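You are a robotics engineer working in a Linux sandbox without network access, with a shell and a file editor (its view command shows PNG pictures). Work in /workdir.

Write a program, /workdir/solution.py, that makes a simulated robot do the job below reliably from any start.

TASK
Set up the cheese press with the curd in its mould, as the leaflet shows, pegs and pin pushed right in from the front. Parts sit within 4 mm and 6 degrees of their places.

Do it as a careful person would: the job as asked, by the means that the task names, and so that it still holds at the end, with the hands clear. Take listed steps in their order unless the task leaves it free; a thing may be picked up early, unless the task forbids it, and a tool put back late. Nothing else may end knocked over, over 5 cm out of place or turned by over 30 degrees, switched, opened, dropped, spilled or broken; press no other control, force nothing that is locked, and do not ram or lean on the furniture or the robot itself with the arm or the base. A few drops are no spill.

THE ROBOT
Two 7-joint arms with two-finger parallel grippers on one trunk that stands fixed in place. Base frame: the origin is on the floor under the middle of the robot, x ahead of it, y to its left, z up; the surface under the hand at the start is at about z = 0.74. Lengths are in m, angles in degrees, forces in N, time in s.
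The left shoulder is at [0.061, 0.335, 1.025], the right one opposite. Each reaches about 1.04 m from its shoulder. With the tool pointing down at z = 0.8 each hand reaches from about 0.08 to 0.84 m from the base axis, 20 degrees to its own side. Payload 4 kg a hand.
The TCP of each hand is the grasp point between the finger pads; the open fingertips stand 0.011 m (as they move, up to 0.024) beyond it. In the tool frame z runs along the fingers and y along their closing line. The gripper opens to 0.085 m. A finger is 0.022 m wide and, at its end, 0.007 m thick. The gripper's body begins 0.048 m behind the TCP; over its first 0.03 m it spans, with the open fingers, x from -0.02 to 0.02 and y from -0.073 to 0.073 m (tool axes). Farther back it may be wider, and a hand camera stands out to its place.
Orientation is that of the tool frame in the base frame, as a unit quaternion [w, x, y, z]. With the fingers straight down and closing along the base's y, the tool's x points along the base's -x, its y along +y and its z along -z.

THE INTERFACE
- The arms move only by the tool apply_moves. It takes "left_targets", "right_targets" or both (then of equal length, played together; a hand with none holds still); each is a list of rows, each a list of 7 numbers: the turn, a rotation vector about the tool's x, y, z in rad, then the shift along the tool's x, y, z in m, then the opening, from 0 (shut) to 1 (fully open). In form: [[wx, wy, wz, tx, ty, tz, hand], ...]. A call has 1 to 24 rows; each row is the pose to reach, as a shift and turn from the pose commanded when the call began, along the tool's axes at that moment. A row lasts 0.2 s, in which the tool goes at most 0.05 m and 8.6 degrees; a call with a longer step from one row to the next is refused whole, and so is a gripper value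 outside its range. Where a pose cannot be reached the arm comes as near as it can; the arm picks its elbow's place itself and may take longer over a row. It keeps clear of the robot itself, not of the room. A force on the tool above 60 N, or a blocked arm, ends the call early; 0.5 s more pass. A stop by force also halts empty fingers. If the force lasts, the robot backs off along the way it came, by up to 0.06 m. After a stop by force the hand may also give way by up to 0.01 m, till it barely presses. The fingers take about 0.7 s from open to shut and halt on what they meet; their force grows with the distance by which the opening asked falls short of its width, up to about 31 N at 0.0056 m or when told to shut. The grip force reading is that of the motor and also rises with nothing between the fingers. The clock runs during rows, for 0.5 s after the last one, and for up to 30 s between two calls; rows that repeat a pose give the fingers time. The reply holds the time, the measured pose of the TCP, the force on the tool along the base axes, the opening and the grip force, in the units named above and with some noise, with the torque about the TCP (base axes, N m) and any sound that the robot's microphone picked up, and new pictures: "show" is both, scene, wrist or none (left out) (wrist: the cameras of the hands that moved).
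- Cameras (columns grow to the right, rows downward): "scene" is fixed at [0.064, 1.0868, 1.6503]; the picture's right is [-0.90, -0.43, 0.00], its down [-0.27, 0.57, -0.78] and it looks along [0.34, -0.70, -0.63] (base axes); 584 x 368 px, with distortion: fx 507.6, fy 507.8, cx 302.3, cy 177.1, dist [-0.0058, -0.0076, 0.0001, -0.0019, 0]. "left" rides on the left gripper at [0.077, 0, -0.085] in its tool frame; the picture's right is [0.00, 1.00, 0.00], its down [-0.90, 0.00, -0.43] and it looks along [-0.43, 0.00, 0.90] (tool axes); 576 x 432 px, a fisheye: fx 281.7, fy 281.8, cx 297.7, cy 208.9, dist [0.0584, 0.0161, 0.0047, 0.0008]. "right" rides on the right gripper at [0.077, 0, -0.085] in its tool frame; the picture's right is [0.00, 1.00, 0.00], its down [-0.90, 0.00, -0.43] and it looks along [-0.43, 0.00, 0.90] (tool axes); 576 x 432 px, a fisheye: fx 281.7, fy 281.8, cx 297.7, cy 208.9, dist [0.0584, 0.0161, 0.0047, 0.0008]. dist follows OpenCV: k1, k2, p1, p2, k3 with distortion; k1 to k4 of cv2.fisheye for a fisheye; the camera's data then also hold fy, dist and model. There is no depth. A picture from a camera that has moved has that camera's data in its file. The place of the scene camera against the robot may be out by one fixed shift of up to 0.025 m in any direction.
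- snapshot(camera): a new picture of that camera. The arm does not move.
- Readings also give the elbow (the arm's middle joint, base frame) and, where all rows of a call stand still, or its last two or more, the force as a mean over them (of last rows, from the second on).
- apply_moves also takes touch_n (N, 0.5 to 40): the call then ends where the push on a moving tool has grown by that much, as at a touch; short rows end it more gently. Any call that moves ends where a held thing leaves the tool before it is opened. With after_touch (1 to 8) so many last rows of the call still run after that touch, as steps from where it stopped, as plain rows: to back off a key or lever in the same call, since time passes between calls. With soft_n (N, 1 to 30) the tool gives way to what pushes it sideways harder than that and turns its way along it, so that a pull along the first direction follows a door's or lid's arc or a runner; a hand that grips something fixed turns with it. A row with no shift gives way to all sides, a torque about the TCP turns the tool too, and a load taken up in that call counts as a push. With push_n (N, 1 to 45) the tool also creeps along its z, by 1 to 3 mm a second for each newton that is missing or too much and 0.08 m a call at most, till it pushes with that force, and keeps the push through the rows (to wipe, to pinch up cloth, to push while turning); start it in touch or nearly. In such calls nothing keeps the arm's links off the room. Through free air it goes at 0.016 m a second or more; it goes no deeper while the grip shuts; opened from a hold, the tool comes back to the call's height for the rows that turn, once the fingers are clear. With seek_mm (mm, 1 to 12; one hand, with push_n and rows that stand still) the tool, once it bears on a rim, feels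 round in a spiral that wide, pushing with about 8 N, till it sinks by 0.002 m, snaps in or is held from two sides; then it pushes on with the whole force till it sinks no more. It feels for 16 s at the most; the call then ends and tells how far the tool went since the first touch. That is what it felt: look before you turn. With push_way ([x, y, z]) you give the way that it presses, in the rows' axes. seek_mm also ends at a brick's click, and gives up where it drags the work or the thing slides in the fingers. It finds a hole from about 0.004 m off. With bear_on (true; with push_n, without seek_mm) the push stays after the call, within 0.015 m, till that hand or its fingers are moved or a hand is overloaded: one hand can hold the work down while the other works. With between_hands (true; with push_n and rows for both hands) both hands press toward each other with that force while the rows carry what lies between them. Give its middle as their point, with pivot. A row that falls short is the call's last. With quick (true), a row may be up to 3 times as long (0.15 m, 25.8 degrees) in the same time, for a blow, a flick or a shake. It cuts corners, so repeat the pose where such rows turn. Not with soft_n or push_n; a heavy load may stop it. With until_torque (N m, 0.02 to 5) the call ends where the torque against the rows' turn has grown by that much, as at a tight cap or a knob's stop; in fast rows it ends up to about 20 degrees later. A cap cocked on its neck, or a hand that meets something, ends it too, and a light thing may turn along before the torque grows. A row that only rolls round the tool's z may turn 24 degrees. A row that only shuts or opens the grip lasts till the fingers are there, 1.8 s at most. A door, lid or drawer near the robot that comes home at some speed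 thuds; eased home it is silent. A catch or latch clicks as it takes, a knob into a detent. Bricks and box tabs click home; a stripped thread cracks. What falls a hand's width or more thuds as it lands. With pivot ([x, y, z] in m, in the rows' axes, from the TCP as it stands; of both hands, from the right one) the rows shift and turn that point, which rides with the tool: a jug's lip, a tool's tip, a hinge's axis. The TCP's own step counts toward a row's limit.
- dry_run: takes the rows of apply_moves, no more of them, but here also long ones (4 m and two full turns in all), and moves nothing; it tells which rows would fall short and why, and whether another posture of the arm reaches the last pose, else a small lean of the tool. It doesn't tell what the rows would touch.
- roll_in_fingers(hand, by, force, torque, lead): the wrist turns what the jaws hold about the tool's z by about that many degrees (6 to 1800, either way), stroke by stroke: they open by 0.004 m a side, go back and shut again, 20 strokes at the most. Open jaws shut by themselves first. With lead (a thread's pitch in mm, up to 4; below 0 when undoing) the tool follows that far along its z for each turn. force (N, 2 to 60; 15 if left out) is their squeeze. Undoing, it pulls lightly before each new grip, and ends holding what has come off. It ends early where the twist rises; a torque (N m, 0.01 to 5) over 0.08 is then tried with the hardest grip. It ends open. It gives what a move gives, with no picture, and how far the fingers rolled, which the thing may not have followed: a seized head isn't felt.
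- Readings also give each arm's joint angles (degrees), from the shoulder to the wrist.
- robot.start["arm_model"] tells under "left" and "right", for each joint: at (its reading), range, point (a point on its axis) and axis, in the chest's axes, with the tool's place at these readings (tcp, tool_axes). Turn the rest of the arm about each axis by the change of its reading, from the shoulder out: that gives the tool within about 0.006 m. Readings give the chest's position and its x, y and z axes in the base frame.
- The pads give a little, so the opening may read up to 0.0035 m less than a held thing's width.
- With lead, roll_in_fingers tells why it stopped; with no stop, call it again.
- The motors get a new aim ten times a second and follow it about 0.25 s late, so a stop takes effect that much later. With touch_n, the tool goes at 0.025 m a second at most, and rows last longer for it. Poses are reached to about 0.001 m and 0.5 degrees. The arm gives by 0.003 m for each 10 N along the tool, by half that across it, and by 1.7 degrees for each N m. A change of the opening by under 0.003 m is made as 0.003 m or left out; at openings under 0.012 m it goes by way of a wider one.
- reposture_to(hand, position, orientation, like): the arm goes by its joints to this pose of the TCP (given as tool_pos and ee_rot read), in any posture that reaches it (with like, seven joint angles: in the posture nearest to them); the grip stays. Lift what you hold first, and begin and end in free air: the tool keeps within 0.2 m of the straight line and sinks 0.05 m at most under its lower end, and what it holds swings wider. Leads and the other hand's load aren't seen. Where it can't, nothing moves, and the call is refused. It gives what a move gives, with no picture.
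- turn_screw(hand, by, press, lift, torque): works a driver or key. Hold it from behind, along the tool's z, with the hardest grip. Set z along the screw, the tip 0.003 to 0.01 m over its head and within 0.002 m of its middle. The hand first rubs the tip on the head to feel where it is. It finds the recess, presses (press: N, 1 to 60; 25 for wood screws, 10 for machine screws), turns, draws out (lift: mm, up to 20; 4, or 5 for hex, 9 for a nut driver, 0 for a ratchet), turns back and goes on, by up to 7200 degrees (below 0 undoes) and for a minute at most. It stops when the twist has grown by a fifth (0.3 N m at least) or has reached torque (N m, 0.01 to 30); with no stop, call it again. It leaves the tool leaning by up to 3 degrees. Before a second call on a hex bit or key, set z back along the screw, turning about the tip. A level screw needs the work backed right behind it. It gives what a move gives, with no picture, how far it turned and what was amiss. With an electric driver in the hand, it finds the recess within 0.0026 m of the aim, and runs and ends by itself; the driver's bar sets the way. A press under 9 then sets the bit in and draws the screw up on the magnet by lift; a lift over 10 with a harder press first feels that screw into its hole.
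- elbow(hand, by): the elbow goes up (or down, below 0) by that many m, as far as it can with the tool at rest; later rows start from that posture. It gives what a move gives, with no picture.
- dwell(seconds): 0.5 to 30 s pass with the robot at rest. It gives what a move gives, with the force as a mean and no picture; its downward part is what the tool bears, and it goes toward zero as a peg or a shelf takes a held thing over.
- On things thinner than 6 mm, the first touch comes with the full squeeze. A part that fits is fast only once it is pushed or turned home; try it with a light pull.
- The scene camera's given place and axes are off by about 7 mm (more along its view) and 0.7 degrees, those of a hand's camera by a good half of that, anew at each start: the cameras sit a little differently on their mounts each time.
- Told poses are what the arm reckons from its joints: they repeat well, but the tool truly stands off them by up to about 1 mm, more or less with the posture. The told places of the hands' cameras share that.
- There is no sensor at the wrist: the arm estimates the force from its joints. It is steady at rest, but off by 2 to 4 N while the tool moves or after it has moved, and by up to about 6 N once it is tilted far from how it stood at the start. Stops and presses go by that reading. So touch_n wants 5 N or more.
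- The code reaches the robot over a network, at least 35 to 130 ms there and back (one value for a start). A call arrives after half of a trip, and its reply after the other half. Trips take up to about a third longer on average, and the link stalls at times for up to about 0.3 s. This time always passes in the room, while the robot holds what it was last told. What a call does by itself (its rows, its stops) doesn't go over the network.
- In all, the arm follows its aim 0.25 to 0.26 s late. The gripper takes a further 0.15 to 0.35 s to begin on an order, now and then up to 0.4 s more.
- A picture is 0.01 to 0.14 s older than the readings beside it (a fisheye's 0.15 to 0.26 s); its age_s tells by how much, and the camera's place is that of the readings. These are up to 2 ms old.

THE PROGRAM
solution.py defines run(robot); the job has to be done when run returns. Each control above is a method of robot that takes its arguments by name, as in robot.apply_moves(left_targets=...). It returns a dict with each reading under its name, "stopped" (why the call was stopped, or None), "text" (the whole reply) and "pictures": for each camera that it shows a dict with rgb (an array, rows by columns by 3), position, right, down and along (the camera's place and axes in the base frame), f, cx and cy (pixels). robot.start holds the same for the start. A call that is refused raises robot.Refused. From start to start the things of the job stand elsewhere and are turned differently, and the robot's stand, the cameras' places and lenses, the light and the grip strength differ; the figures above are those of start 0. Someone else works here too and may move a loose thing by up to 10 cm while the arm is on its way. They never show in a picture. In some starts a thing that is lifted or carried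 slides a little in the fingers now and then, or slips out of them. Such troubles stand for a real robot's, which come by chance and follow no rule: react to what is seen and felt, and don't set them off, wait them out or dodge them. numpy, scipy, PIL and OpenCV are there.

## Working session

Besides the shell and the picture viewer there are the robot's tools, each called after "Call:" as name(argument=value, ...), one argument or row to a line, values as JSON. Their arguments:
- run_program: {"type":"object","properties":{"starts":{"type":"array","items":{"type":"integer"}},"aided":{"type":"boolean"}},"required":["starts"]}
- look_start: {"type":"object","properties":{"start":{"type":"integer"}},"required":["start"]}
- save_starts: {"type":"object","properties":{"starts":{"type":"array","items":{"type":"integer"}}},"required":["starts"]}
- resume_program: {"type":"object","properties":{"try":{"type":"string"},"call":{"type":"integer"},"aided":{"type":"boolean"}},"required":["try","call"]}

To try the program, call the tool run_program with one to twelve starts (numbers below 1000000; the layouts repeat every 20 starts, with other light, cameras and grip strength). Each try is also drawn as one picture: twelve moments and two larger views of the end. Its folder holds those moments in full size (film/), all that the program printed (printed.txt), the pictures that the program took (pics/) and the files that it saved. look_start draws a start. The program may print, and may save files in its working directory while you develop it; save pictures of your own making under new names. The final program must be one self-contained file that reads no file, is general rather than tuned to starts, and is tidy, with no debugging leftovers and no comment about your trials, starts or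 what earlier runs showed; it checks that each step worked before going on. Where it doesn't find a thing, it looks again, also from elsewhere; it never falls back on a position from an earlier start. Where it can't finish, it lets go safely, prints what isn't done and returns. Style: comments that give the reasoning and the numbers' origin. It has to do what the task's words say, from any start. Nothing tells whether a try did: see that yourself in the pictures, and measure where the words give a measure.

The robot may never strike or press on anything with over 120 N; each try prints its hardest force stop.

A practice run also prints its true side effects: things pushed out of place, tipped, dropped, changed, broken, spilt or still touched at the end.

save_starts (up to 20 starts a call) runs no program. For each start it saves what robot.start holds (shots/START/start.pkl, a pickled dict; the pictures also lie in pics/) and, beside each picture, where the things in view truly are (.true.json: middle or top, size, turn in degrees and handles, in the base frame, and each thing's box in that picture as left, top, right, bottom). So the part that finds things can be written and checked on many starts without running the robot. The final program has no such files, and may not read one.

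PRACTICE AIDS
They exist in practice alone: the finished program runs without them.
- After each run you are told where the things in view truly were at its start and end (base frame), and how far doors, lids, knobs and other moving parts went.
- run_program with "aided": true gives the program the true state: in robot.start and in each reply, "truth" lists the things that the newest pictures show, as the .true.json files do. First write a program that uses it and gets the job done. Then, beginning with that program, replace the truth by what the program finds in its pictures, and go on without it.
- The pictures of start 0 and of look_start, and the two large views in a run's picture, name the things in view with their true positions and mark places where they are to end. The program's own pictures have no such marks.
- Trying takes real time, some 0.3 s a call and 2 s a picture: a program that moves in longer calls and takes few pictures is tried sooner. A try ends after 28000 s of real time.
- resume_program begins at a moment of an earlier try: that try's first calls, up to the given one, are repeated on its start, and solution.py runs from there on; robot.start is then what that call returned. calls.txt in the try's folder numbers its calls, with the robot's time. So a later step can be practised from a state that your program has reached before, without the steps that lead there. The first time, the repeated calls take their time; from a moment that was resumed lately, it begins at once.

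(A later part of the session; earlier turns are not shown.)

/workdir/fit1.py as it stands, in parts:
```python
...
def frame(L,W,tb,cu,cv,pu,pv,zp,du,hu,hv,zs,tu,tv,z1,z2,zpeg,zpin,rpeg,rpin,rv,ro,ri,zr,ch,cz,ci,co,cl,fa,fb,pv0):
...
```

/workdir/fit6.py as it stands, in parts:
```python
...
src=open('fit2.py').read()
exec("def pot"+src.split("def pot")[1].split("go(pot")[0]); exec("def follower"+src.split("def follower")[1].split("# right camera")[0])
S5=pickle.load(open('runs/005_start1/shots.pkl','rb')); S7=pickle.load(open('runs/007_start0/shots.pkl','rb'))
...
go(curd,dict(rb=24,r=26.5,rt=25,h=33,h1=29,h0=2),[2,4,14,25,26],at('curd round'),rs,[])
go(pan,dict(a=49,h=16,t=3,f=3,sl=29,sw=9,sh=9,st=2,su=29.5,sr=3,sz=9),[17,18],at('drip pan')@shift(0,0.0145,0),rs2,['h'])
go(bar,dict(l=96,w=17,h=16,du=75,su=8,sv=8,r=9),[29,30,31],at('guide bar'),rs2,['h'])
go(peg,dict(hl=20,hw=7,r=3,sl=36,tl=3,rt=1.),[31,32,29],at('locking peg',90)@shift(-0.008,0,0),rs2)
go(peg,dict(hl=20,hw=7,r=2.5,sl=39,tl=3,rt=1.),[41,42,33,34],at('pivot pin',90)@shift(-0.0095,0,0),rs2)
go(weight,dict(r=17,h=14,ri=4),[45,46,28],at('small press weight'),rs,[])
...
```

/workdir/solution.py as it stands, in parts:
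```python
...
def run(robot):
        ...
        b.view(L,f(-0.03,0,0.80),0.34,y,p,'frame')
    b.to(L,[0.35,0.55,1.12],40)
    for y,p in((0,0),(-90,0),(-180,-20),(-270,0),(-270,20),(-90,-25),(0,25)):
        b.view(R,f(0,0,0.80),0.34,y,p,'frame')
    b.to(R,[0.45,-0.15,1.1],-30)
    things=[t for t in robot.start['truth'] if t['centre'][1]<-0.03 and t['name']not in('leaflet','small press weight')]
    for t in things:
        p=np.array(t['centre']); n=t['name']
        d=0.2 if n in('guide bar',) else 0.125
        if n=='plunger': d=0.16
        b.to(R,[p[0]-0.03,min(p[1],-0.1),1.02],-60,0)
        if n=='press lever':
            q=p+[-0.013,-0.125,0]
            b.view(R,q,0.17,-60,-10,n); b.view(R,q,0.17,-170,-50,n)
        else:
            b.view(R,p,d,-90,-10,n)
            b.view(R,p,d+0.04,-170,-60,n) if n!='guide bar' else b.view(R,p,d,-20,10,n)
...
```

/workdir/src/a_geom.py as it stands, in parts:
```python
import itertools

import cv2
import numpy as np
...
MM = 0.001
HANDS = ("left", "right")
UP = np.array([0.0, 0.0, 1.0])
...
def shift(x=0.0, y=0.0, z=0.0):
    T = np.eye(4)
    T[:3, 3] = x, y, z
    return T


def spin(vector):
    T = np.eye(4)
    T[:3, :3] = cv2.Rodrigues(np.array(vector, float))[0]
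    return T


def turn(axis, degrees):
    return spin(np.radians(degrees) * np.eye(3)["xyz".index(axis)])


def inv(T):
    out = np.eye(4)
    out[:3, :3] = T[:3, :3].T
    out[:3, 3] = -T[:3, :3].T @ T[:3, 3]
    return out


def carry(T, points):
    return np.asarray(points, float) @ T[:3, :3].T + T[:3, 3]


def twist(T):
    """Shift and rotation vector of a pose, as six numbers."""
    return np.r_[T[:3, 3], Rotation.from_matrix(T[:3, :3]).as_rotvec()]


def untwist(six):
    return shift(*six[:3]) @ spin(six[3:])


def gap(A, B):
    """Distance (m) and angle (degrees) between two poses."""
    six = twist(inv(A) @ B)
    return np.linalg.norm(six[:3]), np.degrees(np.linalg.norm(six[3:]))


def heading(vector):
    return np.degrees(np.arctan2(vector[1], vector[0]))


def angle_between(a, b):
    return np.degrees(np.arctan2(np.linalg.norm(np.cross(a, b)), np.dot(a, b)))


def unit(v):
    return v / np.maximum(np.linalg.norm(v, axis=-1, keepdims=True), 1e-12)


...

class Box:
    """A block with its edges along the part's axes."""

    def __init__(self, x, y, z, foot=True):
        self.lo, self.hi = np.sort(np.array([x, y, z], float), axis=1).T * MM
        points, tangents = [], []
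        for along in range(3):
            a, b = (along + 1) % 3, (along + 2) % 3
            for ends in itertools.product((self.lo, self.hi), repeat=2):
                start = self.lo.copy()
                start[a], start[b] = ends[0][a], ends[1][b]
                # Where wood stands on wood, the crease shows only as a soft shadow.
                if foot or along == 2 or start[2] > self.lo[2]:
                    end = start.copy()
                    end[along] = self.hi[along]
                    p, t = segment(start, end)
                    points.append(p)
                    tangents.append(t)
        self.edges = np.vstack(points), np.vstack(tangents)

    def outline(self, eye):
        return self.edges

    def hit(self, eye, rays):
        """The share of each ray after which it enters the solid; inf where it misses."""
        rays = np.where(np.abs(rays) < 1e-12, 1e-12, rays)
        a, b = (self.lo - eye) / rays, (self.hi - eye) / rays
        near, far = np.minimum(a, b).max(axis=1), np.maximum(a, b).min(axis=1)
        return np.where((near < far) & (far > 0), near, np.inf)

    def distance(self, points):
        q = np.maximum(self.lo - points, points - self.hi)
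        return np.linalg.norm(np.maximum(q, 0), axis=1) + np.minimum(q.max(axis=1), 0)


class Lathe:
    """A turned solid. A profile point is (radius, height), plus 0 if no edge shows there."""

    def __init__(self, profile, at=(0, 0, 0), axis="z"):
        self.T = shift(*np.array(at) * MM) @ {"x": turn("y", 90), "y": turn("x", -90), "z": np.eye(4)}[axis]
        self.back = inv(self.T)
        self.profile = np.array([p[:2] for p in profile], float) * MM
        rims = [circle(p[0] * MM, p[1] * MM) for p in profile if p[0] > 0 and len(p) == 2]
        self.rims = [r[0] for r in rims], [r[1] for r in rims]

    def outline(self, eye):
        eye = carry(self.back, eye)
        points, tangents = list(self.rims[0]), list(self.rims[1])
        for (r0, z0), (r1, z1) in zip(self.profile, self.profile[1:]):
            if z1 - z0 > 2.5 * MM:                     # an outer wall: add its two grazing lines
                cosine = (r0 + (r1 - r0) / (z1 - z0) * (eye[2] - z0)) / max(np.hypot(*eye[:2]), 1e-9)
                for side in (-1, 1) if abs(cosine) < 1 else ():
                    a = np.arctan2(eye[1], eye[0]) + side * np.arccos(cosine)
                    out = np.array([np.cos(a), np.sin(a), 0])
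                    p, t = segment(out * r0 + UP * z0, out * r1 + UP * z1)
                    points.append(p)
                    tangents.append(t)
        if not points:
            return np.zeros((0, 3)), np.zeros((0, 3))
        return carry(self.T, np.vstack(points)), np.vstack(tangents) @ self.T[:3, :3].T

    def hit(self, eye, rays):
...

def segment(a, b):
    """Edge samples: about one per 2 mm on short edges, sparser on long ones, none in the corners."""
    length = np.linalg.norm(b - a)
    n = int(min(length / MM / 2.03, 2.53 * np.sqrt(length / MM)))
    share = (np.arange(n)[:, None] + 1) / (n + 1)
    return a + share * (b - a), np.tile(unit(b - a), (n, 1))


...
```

```bash
cd /workdir
python3 - <<'E'
s=open('/workdir/src/a_geom.py').read()
a=s.index('class Box:'); b=s.index('class Lathe:')
s=s[:a]+'''class Box:
    """A block; `T` turns it out of the part's axes."""

    def __init__(self, x, y, z, foot=True, T=np.eye(4)):
        self.lo, self.hi = np.sort(np.array([x, y, z], float), axis=1).T * MM
        self.foot, self.T, self.back = foot, T, inv(T)
        self.corners = carry(T, list(itertools.product(*zip(self.lo, self.hi))))

    @cached_property
    def edges(self):
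        found = []
        for along in range(3):
            a, b = (along + 1) % 3, (along + 2) % 3
            for ends in itertools.product((self.lo, self.hi), repeat=2):
                start = self.lo.copy()
                start[a], start[b] = ends[0][a], ends[1][b]
                # Where wood stands on wood, the crease shows only as a soft shadow.
                if self.foot or along == 2 or start[2] > self.lo[2]:
                    end = start.copy()
                    end[along] = self.hi[along]
                    found.append(segment(*carry(self.T, [start, end])))
        return joined(found)

    def outline(self, eye):
        return self.edges

    def skin(self, spacing):
        ticks = [np.linspace(a, b, int((b - a) / spacing) + 2) for a, b in zip(self.lo, self.hi)]
        points = np.stack(np.meshgrid(*ticks), axis=-1).reshape(-1, 3)
        return carry(self.T, points[((points == self.lo) | (points == self.hi)).any(axis=1)])

    def hit(self, eye, rays):
        """The share of each ray after which it enters the solid; inf where it misses."""
        eye, rays = carry(self.back, eye), rays @ self.T[:3, :3] + 1e-12
        a, b = (self.lo - eye) / rays, (self.hi - eye) / rays
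        near, far = np.minimum(a, b).max(axis=1), np.maximum(a, b).min(axis=1)
        return np.where((near < far) & (far > 0), near, np.inf)

    def distance(self, points):
        points = carry(self.back, points)
        q = np.maximum(self.lo - points, points - self.hi)
        return np.linalg.norm(np.maximum(q, 0), axis=1) + np.minimum(q.max(axis=1), 0)


'''+s[b:]
s=s.replace("import itertools\n","import itertools\nfrom functools import cached_property, lru_cache\n")
s=s.replace('''        rims = [circle(p[0] * MM, p[1] * MM) for p in profile if p[0] > 0 and len(p) == 2]
        self.rims = [r[0] for r in rims], [r[1] for r in rims]
''','''        self.rims = [circle(p[0] * MM, p[1] * MM) for p in profile if p[0] > 0 and len(p) == 2]
        self.corners = carry(self.T, np.vstack([circle(r, z, 16)[0] for r, z in self.profile]))
''')
s=s.replace("        points, tangents = list(self.rims[0]), list(self.rims[1])\n","        found = list(self.rims)\n")
s=s.replace('''                    p, t = segment(out * r0 + UP * z0, out * r1 + UP * z1)
                    points.append(p)
                    tangents.append(t)
        if not points:
            return np.zeros((0, 3)), np.zeros((0, 3))
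        return carry(self.T, np.vstack(points)), np.vstack(tangents) @ self.T[:3, :3].T
''','''                    found.append(segment(out * r0 + UP * z0, out * r1 + UP * z1))
        points, tangents = joined(found)
        return carry(self.T, points), tangents @ self.T[:3, :3].T

    def skin(self, spacing):
        rings = [circle(r, z, int(2 * np.pi * r / spacing) + 1)[0]
                 for a, b in zip(self.profile, self.profile[1:])
                 for r, z in np.linspace(a, b, int(np.linalg.norm(b - a) / spacing) + 2)]
        return carry(self.T, np.vstack(rings))
''')
a=s.index('def segment(')
s=s[:a]+'''def joined(edges):
    """Several runs of edge samples (points, tangents) as one."""
    return tuple(np.vstack([np.zeros((0, 3))] + [edge[k] for edge in edges]) for k in (0, 1))


def segment(a, b):
    """Edge samples: about one per 2 mm on short edges, sparser on long ones, none in the corners."""
    length = np.linalg.norm(b - a) / MM
    n = int(min(length / 2.03, 2.53 * np.sqrt(length)))
    share = (np.arange(n)[:, None] + 1) / (n + 1)
    return a + share * (b - a), np.tile(unit(b - a), (n, 1))


def circle(radius, z, n=None):
    a = np.linspace(0, 2 * np.pi, n or int(np.clip(radius / MM * 2.51, 16, 72)), endpoint=False)
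    return (np.c_[radius * np.cos(a), radius * np.sin(a), z + 0 * a],
            np.c_[-np.sin(a), np.cos(a), 0 * a])


def round_hole(radius, at, axis="z"):
    """The rim of a hole, as an edge drawn on a solid's face."""
    return Lathe([(radius, 0)], at, axis).outline(np.zeros(3))


def square_hole(half, at):
    corners = (np.array([(1, 1, 0), (-1, 1, 0), (-1, -1, 0), (1, -1, 0)]) * half + at) * MM
    return joined([segment(corners[k - 1], corners[k]) for k in range(4)])


class Shape:
    """Solids, plus edges that are only drawn on their faces."""

    def __init__(self, solids, marks=()):
        self.solids, self.marks = solids, list(marks)
        self.corners = np.vstack([s.corners for s in solids])
        self.lo, self.hi = self.corners.min(axis=0), self.corners.max(axis=0)
        self.middle = (self.lo + self.hi) / 2
        self.radius = np.linalg.norm(self.corners - self.middle, axis=1).max() + MM

    @cached_property
    def skin(self):
        return np.vstack([s.skin(max(4 * MM, self.radius / 45)) for s in self.solids])

    def outline(self, eye):
        return joined([s.outline(eye) for s in self.solids] + self.marks)

    def hit(self, eye, rays):
        near = np.linalg.norm(np.cross(unit(rays), self.middle - eye), axis=1) < self.radius
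        share = np.full(len(rays), np.inf)
        if near.any():
            share[near] = np.min([s.hit(eye, rays[near]) for s in self.solids], axis=0)
        return share

    def hides(self, eye, points):
        rays = points - eye
        return self.hit(eye, rays) < 1 - 0.6 * MM / np.linalg.norm(rays, axis=1)

    def nearest(self, points, limit):
        """The least distance of any of the points from the shape, up to `limit`."""
        points = points[((points > self.lo - limit) & (points < self.hi + limit)).all(axis=1)]
        return min([limit] + [s.distance(points).min() for s in self.solids if len(points)])
'''
open('/workdir/src/a_geom.py','w').write(s)
E
cat > src/b_parts.py <<'E'


# ---------------------------------------------------------------- the hand

DOWN = turn("y", 180)                          # fingers straight down, camera toward the robot
MOUNT = shift(0.077, 0, -0.085) @ turn("y", -25.5) @ turn("z", 90)    # the camera in the tool frame
OPEN = 85.0                                    # mm
PAD = 11.0                                     # half a finger's width, mm


def tip_reach(width):
    """How far the fingertips stand beyond the TCP (mm): they swing on links of 57.5 mm."""
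    return 10.8 + np.sqrt(57.5 ** 2 - (37 - (OPEN - width) / 2) ** 2) - 44


def link(start, end, half_width, half_thickness):
    """A bar of the finger linkage between two points (y, z) of the tool frame."""
    dy, dz = np.subtract(end, start)
    T = shift(0, *np.array(start) * MM) @ turn("x", np.degrees(np.arctan2(dz, dy)))
    return Box((-half_width, half_width), (-3, np.hypot(dy, dz) + 3), (-half_thickness, half_thickness), T=T)


@lru_cache(maxsize=None)
def hand_shape(width, grown=0.0):
    """The hand at an opening (mm), as measured in pictures of one hand taken by the other."""
    y, tip, g = width / 2, tip_reach(width), grown
    knuckle = np.interp(width, (0, OPEN), (55, 62)), np.interp(width, (0, OPEN), (-62, -88))
    solids = [Box((-19 - g, 19 + g), (-20, 20), (-100, -47 + g)),                 # palm
              Box((-19, 19), (-40, 40), (-100, -65)),
              Lathe([(0, -309), (46, -309), (39, -150), (38, -97), (0, -97)]),    # wrist
              Box((-55, -30), (-19, 19), (-121, -80)),                            # cable housing
              Box((35, 81), (-47, 47), (-160, -134))]                             # the arm's sensor head
    if not grown:
        solids.append(Box((38, 99), (-16, 16), (-122, -80)))                      # camera and bracket
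    for s in (-1, 1):
        solids += [Box((-PAD - g, PAD + g), (s * (y - g / 2), s * (y + 7.5 + g)), (tip - 38, tip + g)),
                   Box((-8 - g, 8 + g), (s * (y + 6), s * (y + 11.5 + g)), (tip - 38, tip - 7 + g)),
                   Box((-14 - g, 14 + g), (s * (y + 2 - g), s * (y + 32 + g)), (tip - 52, tip - 37 + g)),
                   link((s * (y + 25), tip - 46), (s * knuckle[0], knuckle[1]), 14 + g, 7 + g),
                   link((s * knuckle[0], knuckle[1]), (s * 30, -84), 14, 7),
                   link((s * (y + 8), tip - 45), (s * 13, -76), 19.5 + g, 6.5 + g)]
    return Shape(solids)


# The open finger pads: a target for the camera that is fixed in the tool frame.
PADS = Shape([Box((-10.9, 10.9), (s * 42.57, s * 49.15), (-26.3, 10.9)) for s in (-1, 1)])


class Grasp:
    """The hand's pose in a part's frame, closing along the part's y.

    (x, z) is the middle of the fingertips' lowest line, in mm. With `lean` the wrist
    moves toward -x; the camera is on the -x side, or with `flip` on the +x side."""

    def __init__(self, width, x, z, lean=0, flip=False, base=np.eye(4), cost=0.0):
        lifted = z + PAD * abs(np.sin(np.radians(lean)))
        self.T = (base @ shift(x * MM, 0, lifted * MM) @ turn("y", -lean) @ turn("z", 180 * flip)
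                  @ DOWN @ shift(z=-tip_reach(width) * MM))
        self.width, self.cost = width, cost + abs(lean) / 25


def round_grasps(width, z, base=np.eye(4)):
    """Across a round part. A leaning pad is moved on, so that its low corner stays near the part."""
    return [Grasp(width, 5 if lean else 0, z, lean, flip, base)
            for lean, flip in ((0, False), (18, False), (18, True), (35, True))]


# ---------------------------------------------------------------- the press and its parts
# All sizes are in mm and were measured by fitting these shapes to close-up pictures.
# In the frame's axes x runs to the right (seen from the front), y to the back and z up
# from the table, with the origin under the middle of the base.

MID_X, MID_Y = -55.0, 32.6                     # the middle of the platform
POSTS = MID_X - 75, MID_X + 75                 # the tall post and the short one
BASE_Z, PLATFORM_Z, SHOULDER_Z, PEG_Z, PIN_Z = 18.4, 52.6, 159.2, 179.7, 222.0
SPIKE_X = 270.0                                # from the lever's pivot to the spike for the weights


def frame_shape():
    solids = [Box((-164.4, 164.4), (-97, 97), (0, BASE_Z)),
              Box((MID_X - 57.5, MID_X + 57.5), (MID_Y - 57.9, MID_Y + 57.9), (BASE_Z, PLATFORM_Z), False),
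              Lathe([(28.8, BASE_Z, 0), (28.8, 24.7), (23.4, 24.7), (23.4, BASE_Z, 0)], (MID_X, -59, 0))]
    marks = []
    for s, x, top, holes in ((-1, POSTS[0], 235.8, (PEG_Z, PIN_Z)), (1, POSTS[1], 208.5, (PEG_Z,))):
        for half_x, half_y, z in ((12.7, 16.3, (BASE_Z, SHOULDER_Z)), (7, 6.95, (SHOULDER_Z, top - 4)),
                                  (4.1, 4.1, (top - 0.5, top))):
            solids.append(Box((x - half_x, x + half_x), (MID_Y - half_y, MID_Y + half_y), z, False))
        cleat = PLATFORM_Z, 57.9
        solids.append(Box((MID_X + s * 50.5, MID_X + s * 57), (MID_Y - 30, MID_Y + 30), cleat, False))
        for t in (-1, 1):
            solids.append(Box((MID_X + s * 20.7, MID_X + s * 44.3), (MID_Y + t * 50.5, MID_Y + t * 57), cleat, False))
            marks += [round_hole(3.42, (x, MID_Y + t * 6.95, z), "y") for z in holes]
    return Shape(solids, marks)


def pot_shape(foot, rim, bore, height, floor, floor_z):
    return Shape([Lathe([(0, 0), (foot, 0), (rim, height), (bore, height), (floor, floor_z), (0, floor_z)])])


def pan_shape():
    out, inner, wall = 48.8, 45.9, (3.2, 16)
    solids = [Box((-out, out), (-out, out), (0, 3.2)), Box((-out, out), (inner, out), wall, False)]
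    for s in (-1, 1):
        solids += [Box((s * inner, s * out), (-out, out), wall, False),
                   Box((s * 6.8, s * out), (-out, -inner), wall, False),
                   Box((s * 6.8, s * 8.7), (-77.4, -out), (0, 8.8))]            # the spout's cheeks
        solids += [Lathe([(3, 3.2), (1.5, 9, 0), (0, 9)], (s * 29.2, t * 29.2, 0)) for t in (-1, 1)]
    return Shape(solids)


def peg_shape(head, half, radius, length):
    """Along x, with the origin where the shaft leaves the head."""
    return Shape([Box((-head, 0), (-half, half), (-half, half)),
                  Lathe([(radius, 0, 0), (radius, length - 3, 0), (1.1, length), (0, length)], axis="x")])


def lever_shape():
    """Along x, with the origin under the pivot."""
    solids = [Box((15.5, 292), (-7.5, 7.5), (0, 19)),
              Lathe([(0, 19), (14.9, 19), (14.9, 22.3), (3.1, 22.3, 0), (3.1, 60, 0), (1.5, 63.5), (0, 63.5)],
                    (SPIKE_X, 0, 0))]
    solids += [Box((-13, 41), (s * 7.5, s * 13.6), (0, 19)) for s in (-1, 1)]
    return Shape(solids, [round_hole(3.45, (0, y, 9.7), "y") for y in (-13.6, -7.5, 7.5, 13.6)])


def weight_shape(radius, height):
    return Shape([Lathe([(4.1, 0, 0), (radius, 0), (radius, height), (4.1, height), (4.1, 0, 0)])])


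def at(x=0.0, y=0.0, z=0.0):
    return shift(x * MM, y * MM, z * MM)


class Kind:
    """What is known of a part beforehand.

    `seat` is its pose in the frame of the part it goes `on`; it gets there along `way`
    (in its own axes) from `travel` mm off. `alike` lists the turns that leave it the same."""

    def __init__(self, name, shape, on=None, seat=None, travel=0, grasps=(), alike=(np.eye(4),),
                 way=(0, 0, -1), squeeze=8.0, drop=0.0):
        self.name, self.shape, self.on, self.seat, self.travel = name, shape, on, seat, travel
        self.grasps, self.alike, self.way = grasps, alike, np.array(way, float)
        self.squeeze, self.drop = squeeze, drop
        self.round = alike is ROUND


ROUND = [turn("z", a) for a in range(0, 360, 15)]
SQUARE = [turn("x", a) for a in range(0, 360, 90)]
BOTH_WAYS = (False, True)

# The pads stay 2.5 mm behind the head's face, so that the head, not a finger, meets the wood.
PEG_GRASPS = [Grasp(14, -2.5 - PAD * np.cos(np.radians(lean)), -5, lean, flip, cost=cost)
              for lean, flip, cost in ((0, False, 0.9), (15, False, 0), (30, False, 0),
                                       (30, True, 0.8), (45, True, 0.8), (60, True, 0.8))]
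PEG_SHAPE = peg_shape(19.4, 6.8, 2.85, 36.4)

FRAME = Kind("frame", frame_shape())
CUP = Kind("whey cup", pot_shape(21.8, 25.7, 22.7, 31, 19.5, 3.9), "frame", at(MID_X, -59, BASE_Z), 14,
           round_grasps(51.5, 15), ROUND)
# Too wide for the jaws, the pan is taken by its back wall, between the two cleats there.
PAN = Kind("drip pan", pan_shape(), "frame", at(MID_X, MID_Y, PLATFORM_Z), 13,
           [Grasp(3, 0, 5, lean, flip, at(y=47.4)) for lean in (0, -18, 18) for flip in BOTH_WAYS])
MOULD = Kind("mould", pot_shape(34.7, 37.7, 34.2, 50, 31.4, 5), "drip pan", at(z=3.2), 20,
             round_grasps(75.5, 30), ROUND)
LINER = Kind("liner", pot_shape(30.2, 33.9, 30.7, 58, 28.4, 3.5), "mould", at(z=4.5), 53,
             round_grasps(68, 48), ROUND)
# The fingers don't fit between curd and liner: they stop at the rim and the curd sinks the rest.
CURD = Kind("curd", Shape([Lathe([(0, 0), (24, 0, 0), (26.4, 4.5), (26.4, 28, 0), (25.6, 32), (0, 33.5)])]),
            "liner", at(z=3.3), 62, round_grasps(53, 21), ROUND, squeeze=1.5, drop=35.5)
FOLLOWER = Kind("follower", Shape([Lathe([(0, 0), (27.7, 0), (27.7, 6.3), (13.05, 6.3, 0), (13.05, 33.3),
                                          (11, 33.3), (10, 24, 0), (0, 24)])]),
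                "liner", at(z=37.3), 28, round_grasps(26, 22), ROUND)
BAR = Kind("guide bar", Shape([Box((-96.7, 96.7), (-16.95, 16.95), (-8, 8))],
                              [hole for z in (-8, 8) for hole in (round_hole(8.65, (0, 0, z)),
                                                                  square_hole(7.6, (-75, 0, z)),
                                                                  square_hole(7.6, (75, 0, z)))]),
           "frame", at(MID_X, MID_Y, SHOULDER_Z + 8), 84,
           [Grasp(34, 0, -5.5, lean) for lean in (0, -18, 18, -35)],
           [turn("z", a) @ turn("x", b) for a in (0, 180) for b in (0, 180)])
# A peg is home when its head meets the guide bar's front.
PEGS = [Kind(name, PEG_SHAPE, "frame", at(x, MID_Y - 17.2, PEG_Z) @ turn("z", 90), 34, PEG_GRASPS, SQUARE, (1, 0, 0))
        for name, x in zip(("left peg", "right peg"), POSTS)]
PLUNGER = Kind("plunger", Shape([Lathe([(0, 0), (6.6, 0), (8, 2.3, 0), (8, 69.4, 0), (14.95, 69.4), (14.95, 82),
                                        (0, 82)])]),
               "guide bar", at(z=-40), 55, round_grasps(30, 66), ROUND)
LEVER = Kind("lever", lever_shape(), "frame", at(POSTS[0], MID_Y, PIN_Z - 9.7), 30,
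             [Grasp(15, 105, 3, lean, flip, cost=1.5 * flip) for lean in (0, -18, 18, -35) for flip in BOTH_WAYS])
PIN = Kind("pivot pin", peg_shape(20.1, 6.6, 2.35, 38.5), "frame",
           at(POSTS[0], MID_Y - 13.9, PIN_Z) @ turn("z", 90), 46, PEG_GRASPS, SQUARE, (1, 0, 0))
LARGE = Kind("large weight", weight_shape(23.6, 15.5), "lever", at(SPIKE_X, 0, 22.3), 48,
             round_grasps(47.5, 2.5), ROUND)
SMALL = Kind("small weight", weight_shape(16.6, 13.5), "lever", at(SPIKE_X, 0, 38.3), 32,
             round_grasps(33.5, 2.5), ROUND)
STEPS = [CUP, PAN, MOULD, LINER, CURD, FOLLOWER, BAR, *PEGS, PLUNGER, LEVER, PIN, LARGE, SMALL]

# Things that are only in the way. The leaflet is an A3 sheet that leans back by 27 degrees.
SAUCER = Kind("saucer", Shape([Lathe([(0, 0), (30, 0, 0), (42.7, 8.5), (30, 4, 0), (0, 4)])]), alike=ROUND)
LEAFLET = Kind("leaflet", Shape([Box((-210, 210), (0, 2), (0, 297), T=turn("x", -27))]))
E
cat > src/c_sight.py <<'E'


# ---------------------------------------------------------------- seeing

class Body:
    """A thing with a pose: in the base frame, or on a parent (the frame, or a hand)."""

    def __init__(self, shape=None, T=np.eye(4), parent=None, kind=None):
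        self.shape, self.T, self.parent, self.kind = shape, T, parent, kind

    @property
    def world(self):
        return self.parent.world @ self.T if self.parent else self.T

    def attach(self, parent):
        self.T = inv(parent.world) @ self.world if parent else self.world
        self.parent = parent

    def chain(self):
        return [self] + (self.parent.chain() if self.parent else [])


class View:
    """One picture of a hand's fisheye camera."""

    def __init__(self, picture, arm):
        self.rgb = np.asarray(picture["rgb"])
        self.focal, self.centre = np.array([picture["f"], picture["fy"]]), np.array([picture["cx"], picture["cy"]])
        self.dist = np.array(picture["dist"])
        self.hand, self.mount = arm.hand, arm.mount
        self.fingers = hand_shape(round(arm.width), 1.0)
        # The camera's axes are told with one more digit than the tool's quaternion.
        axes = Rotation.from_matrix(np.c_[picture["right"], picture["down"], picture["along"]]).as_matrix()
        self.tool = arm.hand.T.copy()
        self.tool[:3, :3] = axes @ MOUNT[:3, :3].T
        # Colour counts for more than brightness: shading moves an edge, a change of hue doesn't.
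        image = self.rgb.astype(np.float32)
        grey = image.mean(axis=2, keepdims=True)
        self.image = cv2.GaussianBlur(grey + 1.5 * (image - grey), (0, 0), 0.6)

    def pose_of(self, body):
        """A body's pose in the camera frame; None stands for the base frame."""
        if body is None:
            return inv(self.tool @ self.mount.T)
        if body is self.hand:
            return inv(self.mount.T)
        return self.pose_of(body.parent) @ body.T

    def project(self, points):
        r = np.hypot(points[..., 0], points[..., 1])
        angle = np.arctan2(r, points[..., 2])
        bent = angle * (1 + angle ** 2 * np.polyval(self.dist[::-1], angle ** 2))
        return points[..., :2] * (bent / np.maximum(r, 1e-9))[..., None] * self.focal + self.centre

    def inside(self, pixels, border=4):
        size = np.array(self.rgb.shape[1::-1])
        in_circle = np.linalg.norm((pixels - self.centre) / self.focal, axis=-1) < 1.18
        return in_circle & ((pixels > border) & (pixels < size - 1 - border)).all(axis=-1)

    def unhidden(self, points, others, fingers=True):
        """Which of the points (camera frame) show in the picture."""
        shown = self.inside(self.project(points)) & (points[:, 2] > 0.02)
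        blocks = [(b.shape, self.pose_of(b)) for b in others]
        for shape, T in blocks + [(self.fingers, self.pose_of(self.hand))] * fingers:
            back = inv(T)
            shown[shown] = ~shape.hides(back[:3, 3], carry(back, points[shown]))
        return shown

    def edges_of(self, body, others):
        """A body's visible edge samples: camera-frame points, their pixels and their normals."""
        T = self.pose_of(body)
        points, tangents = body.shape.outline(inv(T)[:3, 3])
        points, tangents = carry(T, points), tangents @ T[:3, :3].T
        keep = np.linalg.norm(np.cross(unit(points), tangents), axis=1) > 0.3    # not seen end-on
        keep[keep] = self.unhidden(points[keep], [body] + [b for b in others if b is not body],
                                   fingers=body.shape is not PADS)
        points, tangents = points[keep], tangents[keep]
        pixels = self.project(points)
        along = unit(self.project(points + 1e-4 * tangents) - pixels)
        return points, pixels, np.c_[-along[:, 1], along[:, 0]]

    def search(self, pixels, normals, reach):
        """The offset (px) along each normal to the likeliest edge, and that edge's contrast."""
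        steps = np.arange(-reach - 1, reach + 1.01, 0.5)
        along = np.c_[-normals[:, 1], normals[:, 0]]
        profile = 0
        for side in (-1.2, 0, 1.2):
            where = (pixels[:, None] + steps[:, None] * normals[:, None] + side * along[:, None]).astype(np.float32)
            profile = profile + cv2.remap(self.image, where, None, cv2.INTER_CUBIC, borderMode=cv2.BORDER_REPLICATE)
        slope = np.linalg.norm(profile[:, 2:] - profile[:, :-2], axis=2) / (3 * np.sqrt(3))
        middle, steps = slope[:, 1:-1], steps[2:-2]
        peaks = (middle > slope[:, :-2]) & (middle >= slope[:, 2:])
        score = peaks * np.sqrt(middle) * np.exp(-0.5 * (steps / (0.6 * reach)) ** 2)
        i, j = np.arange(len(pixels)), score.argmax(axis=1)
        a, b, c = slope[i, j], slope[i, j + 1], slope[i, j + 2]
        found = score[i, j] > 0
        offset = steps[j] + 0.25 * (a - c) / np.minimum(a - 2 * b + c, -1e-6)
        return np.where(found, offset, reach), b * found


def spread(x, y, z, about_x=0.0, about_y=0.0, about_z=0.0):
    """How far a pose may be off along (mm) and about (degrees) its own axes."""
    return np.diag(np.r_[np.array([x, y, z]) * MM, np.radians([about_x, about_y, about_z])])


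def spread_in(axes, body_pose, doubt):
    """A spread that is given in other axes (the tool's, the table's), for use on a body."""
    R = body_pose[:3, :3].T @ axes[:3, :3]
    return np.kron(np.eye(2), R) @ doubt


def fit(sightings, loose, others=(), reaches=(5, 4, 3, 2, 2), priors=None):
    """Moves the `loose` bodies ({body: spread}) until the models' edges lie on the pictures' edges.

    `sightings` are (view, body) pairs; `others` may hide them. Gauss-Newton steps with a
    shrinking search range (px); a body's starting pose, or its entry in `priors`, is its prior."""
    bodies = list(loose)
    priors = {b: (priors or {}).get(b, b.T) for b in bodies}
    state = {b: np.linalg.lstsq(loose[b], twist(inv(priors[b]) @ b.T), rcond=1e-6)[0] for b in bodies}
    for reach in reaches:
        H, g = np.eye(6 * len(bodies)), -np.concatenate([state[b] for b in bodies])
        for view, body in sightings:
            points, pixels, normals = view.edges_of(body, others)
            if len(points) < 3:
                continue
            offset, contrast = view.search(pixels, normals, reach)
            pull = np.stack([((view.project(points + 1e-5 * e) - pixels) * normals).sum(axis=1) / 1e-5
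                             for e in np.eye(3)], axis=1)
            J = np.zeros((len(points), len(g)))
            for k, b in enumerate(bodies):
                if b is view.mount:
                    J[:, 6 * k:6 * k + 6] = -np.c_[pull, np.cross(points, pull)] @ loose[b]
                elif b in body.chain():
                    T = view.pose_of(b)
                    local = pull @ T[:3, :3]
                    J[:, 6 * k:6 * k + 6] = np.c_[local, np.cross(carry(inv(T), points), local)] @ loose[b]
            # Neighbouring samples share their errors, so each counts as if it were 1.5 px in doubt.
            weight = np.clip(contrast / 7, 0, 1) ** 2 / (1 + (offset / (0.35 * reach)) ** 2) ** 2 / 1.5 ** 2
            H += J.T @ (J * weight[:, None])
            g += J.T @ (weight * offset)
        step = np.linalg.solve(H, g).reshape(-1, 6)
        for b, change in zip(bodies, step):
            state[b] = state[b] + change
            b.T = priors[b] @ untwist(loose[b] @ state[b])


def support(views, body, others=()):
    """The share of a body's visible edges that the pictures show where the model has them."""
    hits = []
    for view in views:
        _, pixels, normals = view.edges_of(body, others)
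        if len(pixels):
            offset, contrast = view.search(pixels, normals, 2)
            hits.append(np.clip(contrast / 6, 0, 1) ** 2 * np.exp(-0.5 * (offset / 0.7) ** 2))
    return np.concatenate(hits).sum() / (sum(map(len, hits)) + 10) if hits else 0.0
E
cat > src/e_arm.py <<'E'


# ---------------------------------------------------------------- moving

class Trouble(Exception):
    """A step didn't go as planned; the message says how."""


UPPER_ARM, FOREARM, WRIST_TO_TCP = 0.4208, 0.3143, 0.3095      # from the robot's arm model


def swing_and_yaw(T):
    """A tool orientation as its lean from straight down (rotation vector) and its yaw."""
    swing = unit(np.cross(-UP, T[:3, 2])) * np.radians(angle_between(-UP, T[:3, 2]))
    return swing, heading((spin(-swing) @ T)[:3, 1]) - 90


def between(A, B, laps=0, step=0.04, turn_step=7.5):
    """Poses from A (left out) to B, in steps that one row may take. `laps` adds whole turns."""
    (swing_a, yaw_a), (swing_b, yaw_b) = swing_and_yaw(A), swing_and_yaw(B)
    yaw = (yaw_b - yaw_a + 180) % 360 - 180 + 360 * laps
    angle = abs(yaw) + np.degrees(np.linalg.norm(swing_b - swing_a))
    n = int(max(gap(A, B)[0] / step, angle / turn_step)) + 1
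    return [shift(*(A + s * (B - A))[:3, 3]) @ spin(swing_a + s * (swing_b - swing_a))
            @ turn("z", yaw_a + s * yaw) @ DOWN for s in np.arange(1, n + 1) / n]


class Arm:
    """One arm: its reach, its latest readings and the calls that move it."""

    def __init__(self, robot, side):
        self.robot, self.side = robot, side
        self.sign = 1 if side == "left" else -1
        self.shoulder = np.add(robot.start["chest position"], robot.start["arm_model"][side]["point"][1])
        self.hand, self.mount = Body(), Body(T=MOUNT)
        self.held = self.grasp = None
        self.read(robot.start)
        self.aim, self.opening = self.hand.T, self.width

    def read(self, reply):
        w, x, y, z = reply[self.side + "_ee_rot"]
        self.hand.T = shift(*reply[self.side + "_tool_pos"]) @ spin(Rotation.from_quat([x, y, z, w]).as_rotvec())
        self.width = reply[self.side + "_grip_width"] / MM
        self.force = np.array(reply[self.side + "_force"])
        self.last_joint = self.sign * reply[self.side + "_joint angles"][6]
        self.reply = reply

    def posture(self, T):
        """Elbow, wrist, their span from the shoulder and the three wrist angles, with the elbow up."""
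        wrist = T[:3, 3] - WRIST_TO_TCP * T[:3, 2]
        span = np.linalg.norm(wrist - self.shoulder)
        line = (wrist - self.shoulder) / span
        up = unit(UP - line * line[2])
        along = (UPPER_ARM ** 2 - FOREARM ** 2 + span ** 2) / (2 * span)
        elbow = self.shoulder + along * line + np.sqrt(max(UPPER_ARM ** 2 - along ** 2, 0)) * up
        hinge = unit(np.cross(wrist - elbow, T[:3, 2]))
        roll = np.degrees(np.arctan2(-hinge @ T[:3, 0], -hinge @ T[:3, 1]))
        return elbow, wrist, span, angle_between(np.cross(up, line), hinge), angle_between(wrist - elbow, T[:3, 2]), -roll

    def strain(self, T):
        """0 for a pose well inside the joints' ranges, 1 at the usable limit, more beyond."""
        _, _, span, sideways, bend, roll = self.posture(T)
        # The limits: a span of 0.243 to 0.735 m, 117 degrees of bend, 175 of roll.
        # Near no bend the wrist is singular.
        return max(0, (span - 0.64) / 0.086, (0.32 - span) / 0.06, (bend - 95) / 18, (30 - bend) / 20,
                   (sideways - 90) / 40, (abs(roll) - 140) / 29)

    def can_follow(self, poses):
        """Whether a path stays in reach, and the last joint never has to pass its end."""
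        rolls = [self.last_joint]
        for T in [self.aim] + poses:
            _, _, span, _, bend, roll = self.posture(T)
            rolls.append(rolls[-1] + (roll - rolls[-1] + 180) % 360 - 180)
            if T is not self.aim and (not 0.25 < span < 0.731 or not 6 < bend < 116):
                return False
        return max(map(abs, rolls[2:])) < max(176, abs(rolls[1]) + 8) and abs(rolls[-1]) < 176

    def rows(self, poses):
        steps = [twist(inv(self.aim) @ T) for T in poses]
        return [[*map(float, six[3:]), *map(float, six[:3]), min(self.opening / OPEN, 1.0)] for six in steps]

    def robot_agrees(self, poses):
        """Asks the robot, which also knows where its own body and its other arm are."""
        picked = [poses[int(k)] for k in np.unique(np.linspace(0, len(poses) - 1, 24).round())]
        try:
            return "fall short" not in self.robot.dry_run(**{self.side + "_targets": self.rows(picked)})["text"]
        except self.robot.Refused:
            return False

    def follow(self, poses, **options):
        """Runs through the poses; returns why the robot stopped, or None."""
        while poses:
            # A row's turn is given from the call's start and has to stay under half a turn.
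            chunk, poses = poses[:22], poses[22:]
            self.read(self.robot.apply_moves(**{self.side + "_targets": self.rows(chunk)}, **options))
            stopped = self.reply["stopped"]
            distance, angle = gap(self.hand.T, chunk[-1])
            if not stopped and (distance > 0.012 or angle > 4):
                stopped = "the arm fell short"
            self.aim = self.hand.T if stopped else chunk[-1]
            if stopped:
                return stopped
        return None

    def move(self, T, step=0.02, **options):
        return self.follow(between(self.aim, T, step=step, turn_step=5), **options)

    def set_fingers(self, opening):
        self.opening = float(np.clip(opening, 0, OPEN))
        self.follow([self.aim] * 2)

    def look(self):
        """A picture, taken once the arm has settled: it is up to 0.26 s older than the readings."""
        self.follow([self.aim] * 3, show="wrist")
        view = View(self.reply["pictures"][self.side], self)
        self.hand.T = view.tool
        return view
E
python3 - <<'E'
import pickle,numpy as np
src=''.join(open('/workdir/src/'+f).read() for f in('a_geom.py','b_parts.py','c_sight.py','e_arm.py'))
exec(src)
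class R: pass
for s in(0,1,7,13):
    r=R(); r.start=pickle.load(open(f'/workdir/shots/{s}/start.pkl','rb'))
    for h in HANDS:
        a=Arm(r,h); print(np.round(a.posture(a.aim)[2:],2),a.last_joint,r.start[h+'_joint angles'],a.strain(a.aim))
print([round(tip_reach(w),1) for w in(0,14,34,68,85)],len(FRAME.shape.skin))
E
```

```text
[   0.58    0.     83.9  -149.88] 142.2 [10.5, 20.4, -27.9, 77.4, 9.4, 84.5, 142.2] 0.3406213980386457
[  0.56   0.    85.21 155.42] -143.8 [-9.0, 17.5, -45.7, 81.4, 12.5, 86.3, 143.8] 0.5317121356922608
[   0.58    0.     85.66 -149.99] 142.4 [10.8, 20.1, -27.6, 75.8, 9.2, 86.2, 142.4] 0.3444082609503537
[  0.54   0.    76.67 171.22] -141.0 [-36.8, 32.8, -75.3, 86.8, 31.7, 84.9, 141.0] 1.0766253287016683
[   0.57    0.     80.67 -166.34] 150.9 [-16.8, 24.8, -46.3, 79.7, 17.8, 82.9, 150.9] 0.9083852633889492
[  0.55   0.    80.   152.3 ] -140.1 [-1.3, 20.8, -41.2, 82.9, 13.7, 81.3, 140.1] 0.42418347032989345
[   0.55    0.     73.21 -132.19] 132.0 [45.3, 23.0, -2.5, 83.8, 1.0, 73.2, 132.0] 0
[   0.51    0.     74.74 -167.93] 135.8 [42.4, 27.8, 83.7, 94.4, -27.8, 83.2, -135.8] 0.9631854583380096
[np.float64(24.0), np.float64(24.3), np.float64(23.1), np.float64(16.7), np.float64(10.8)] 10523
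```

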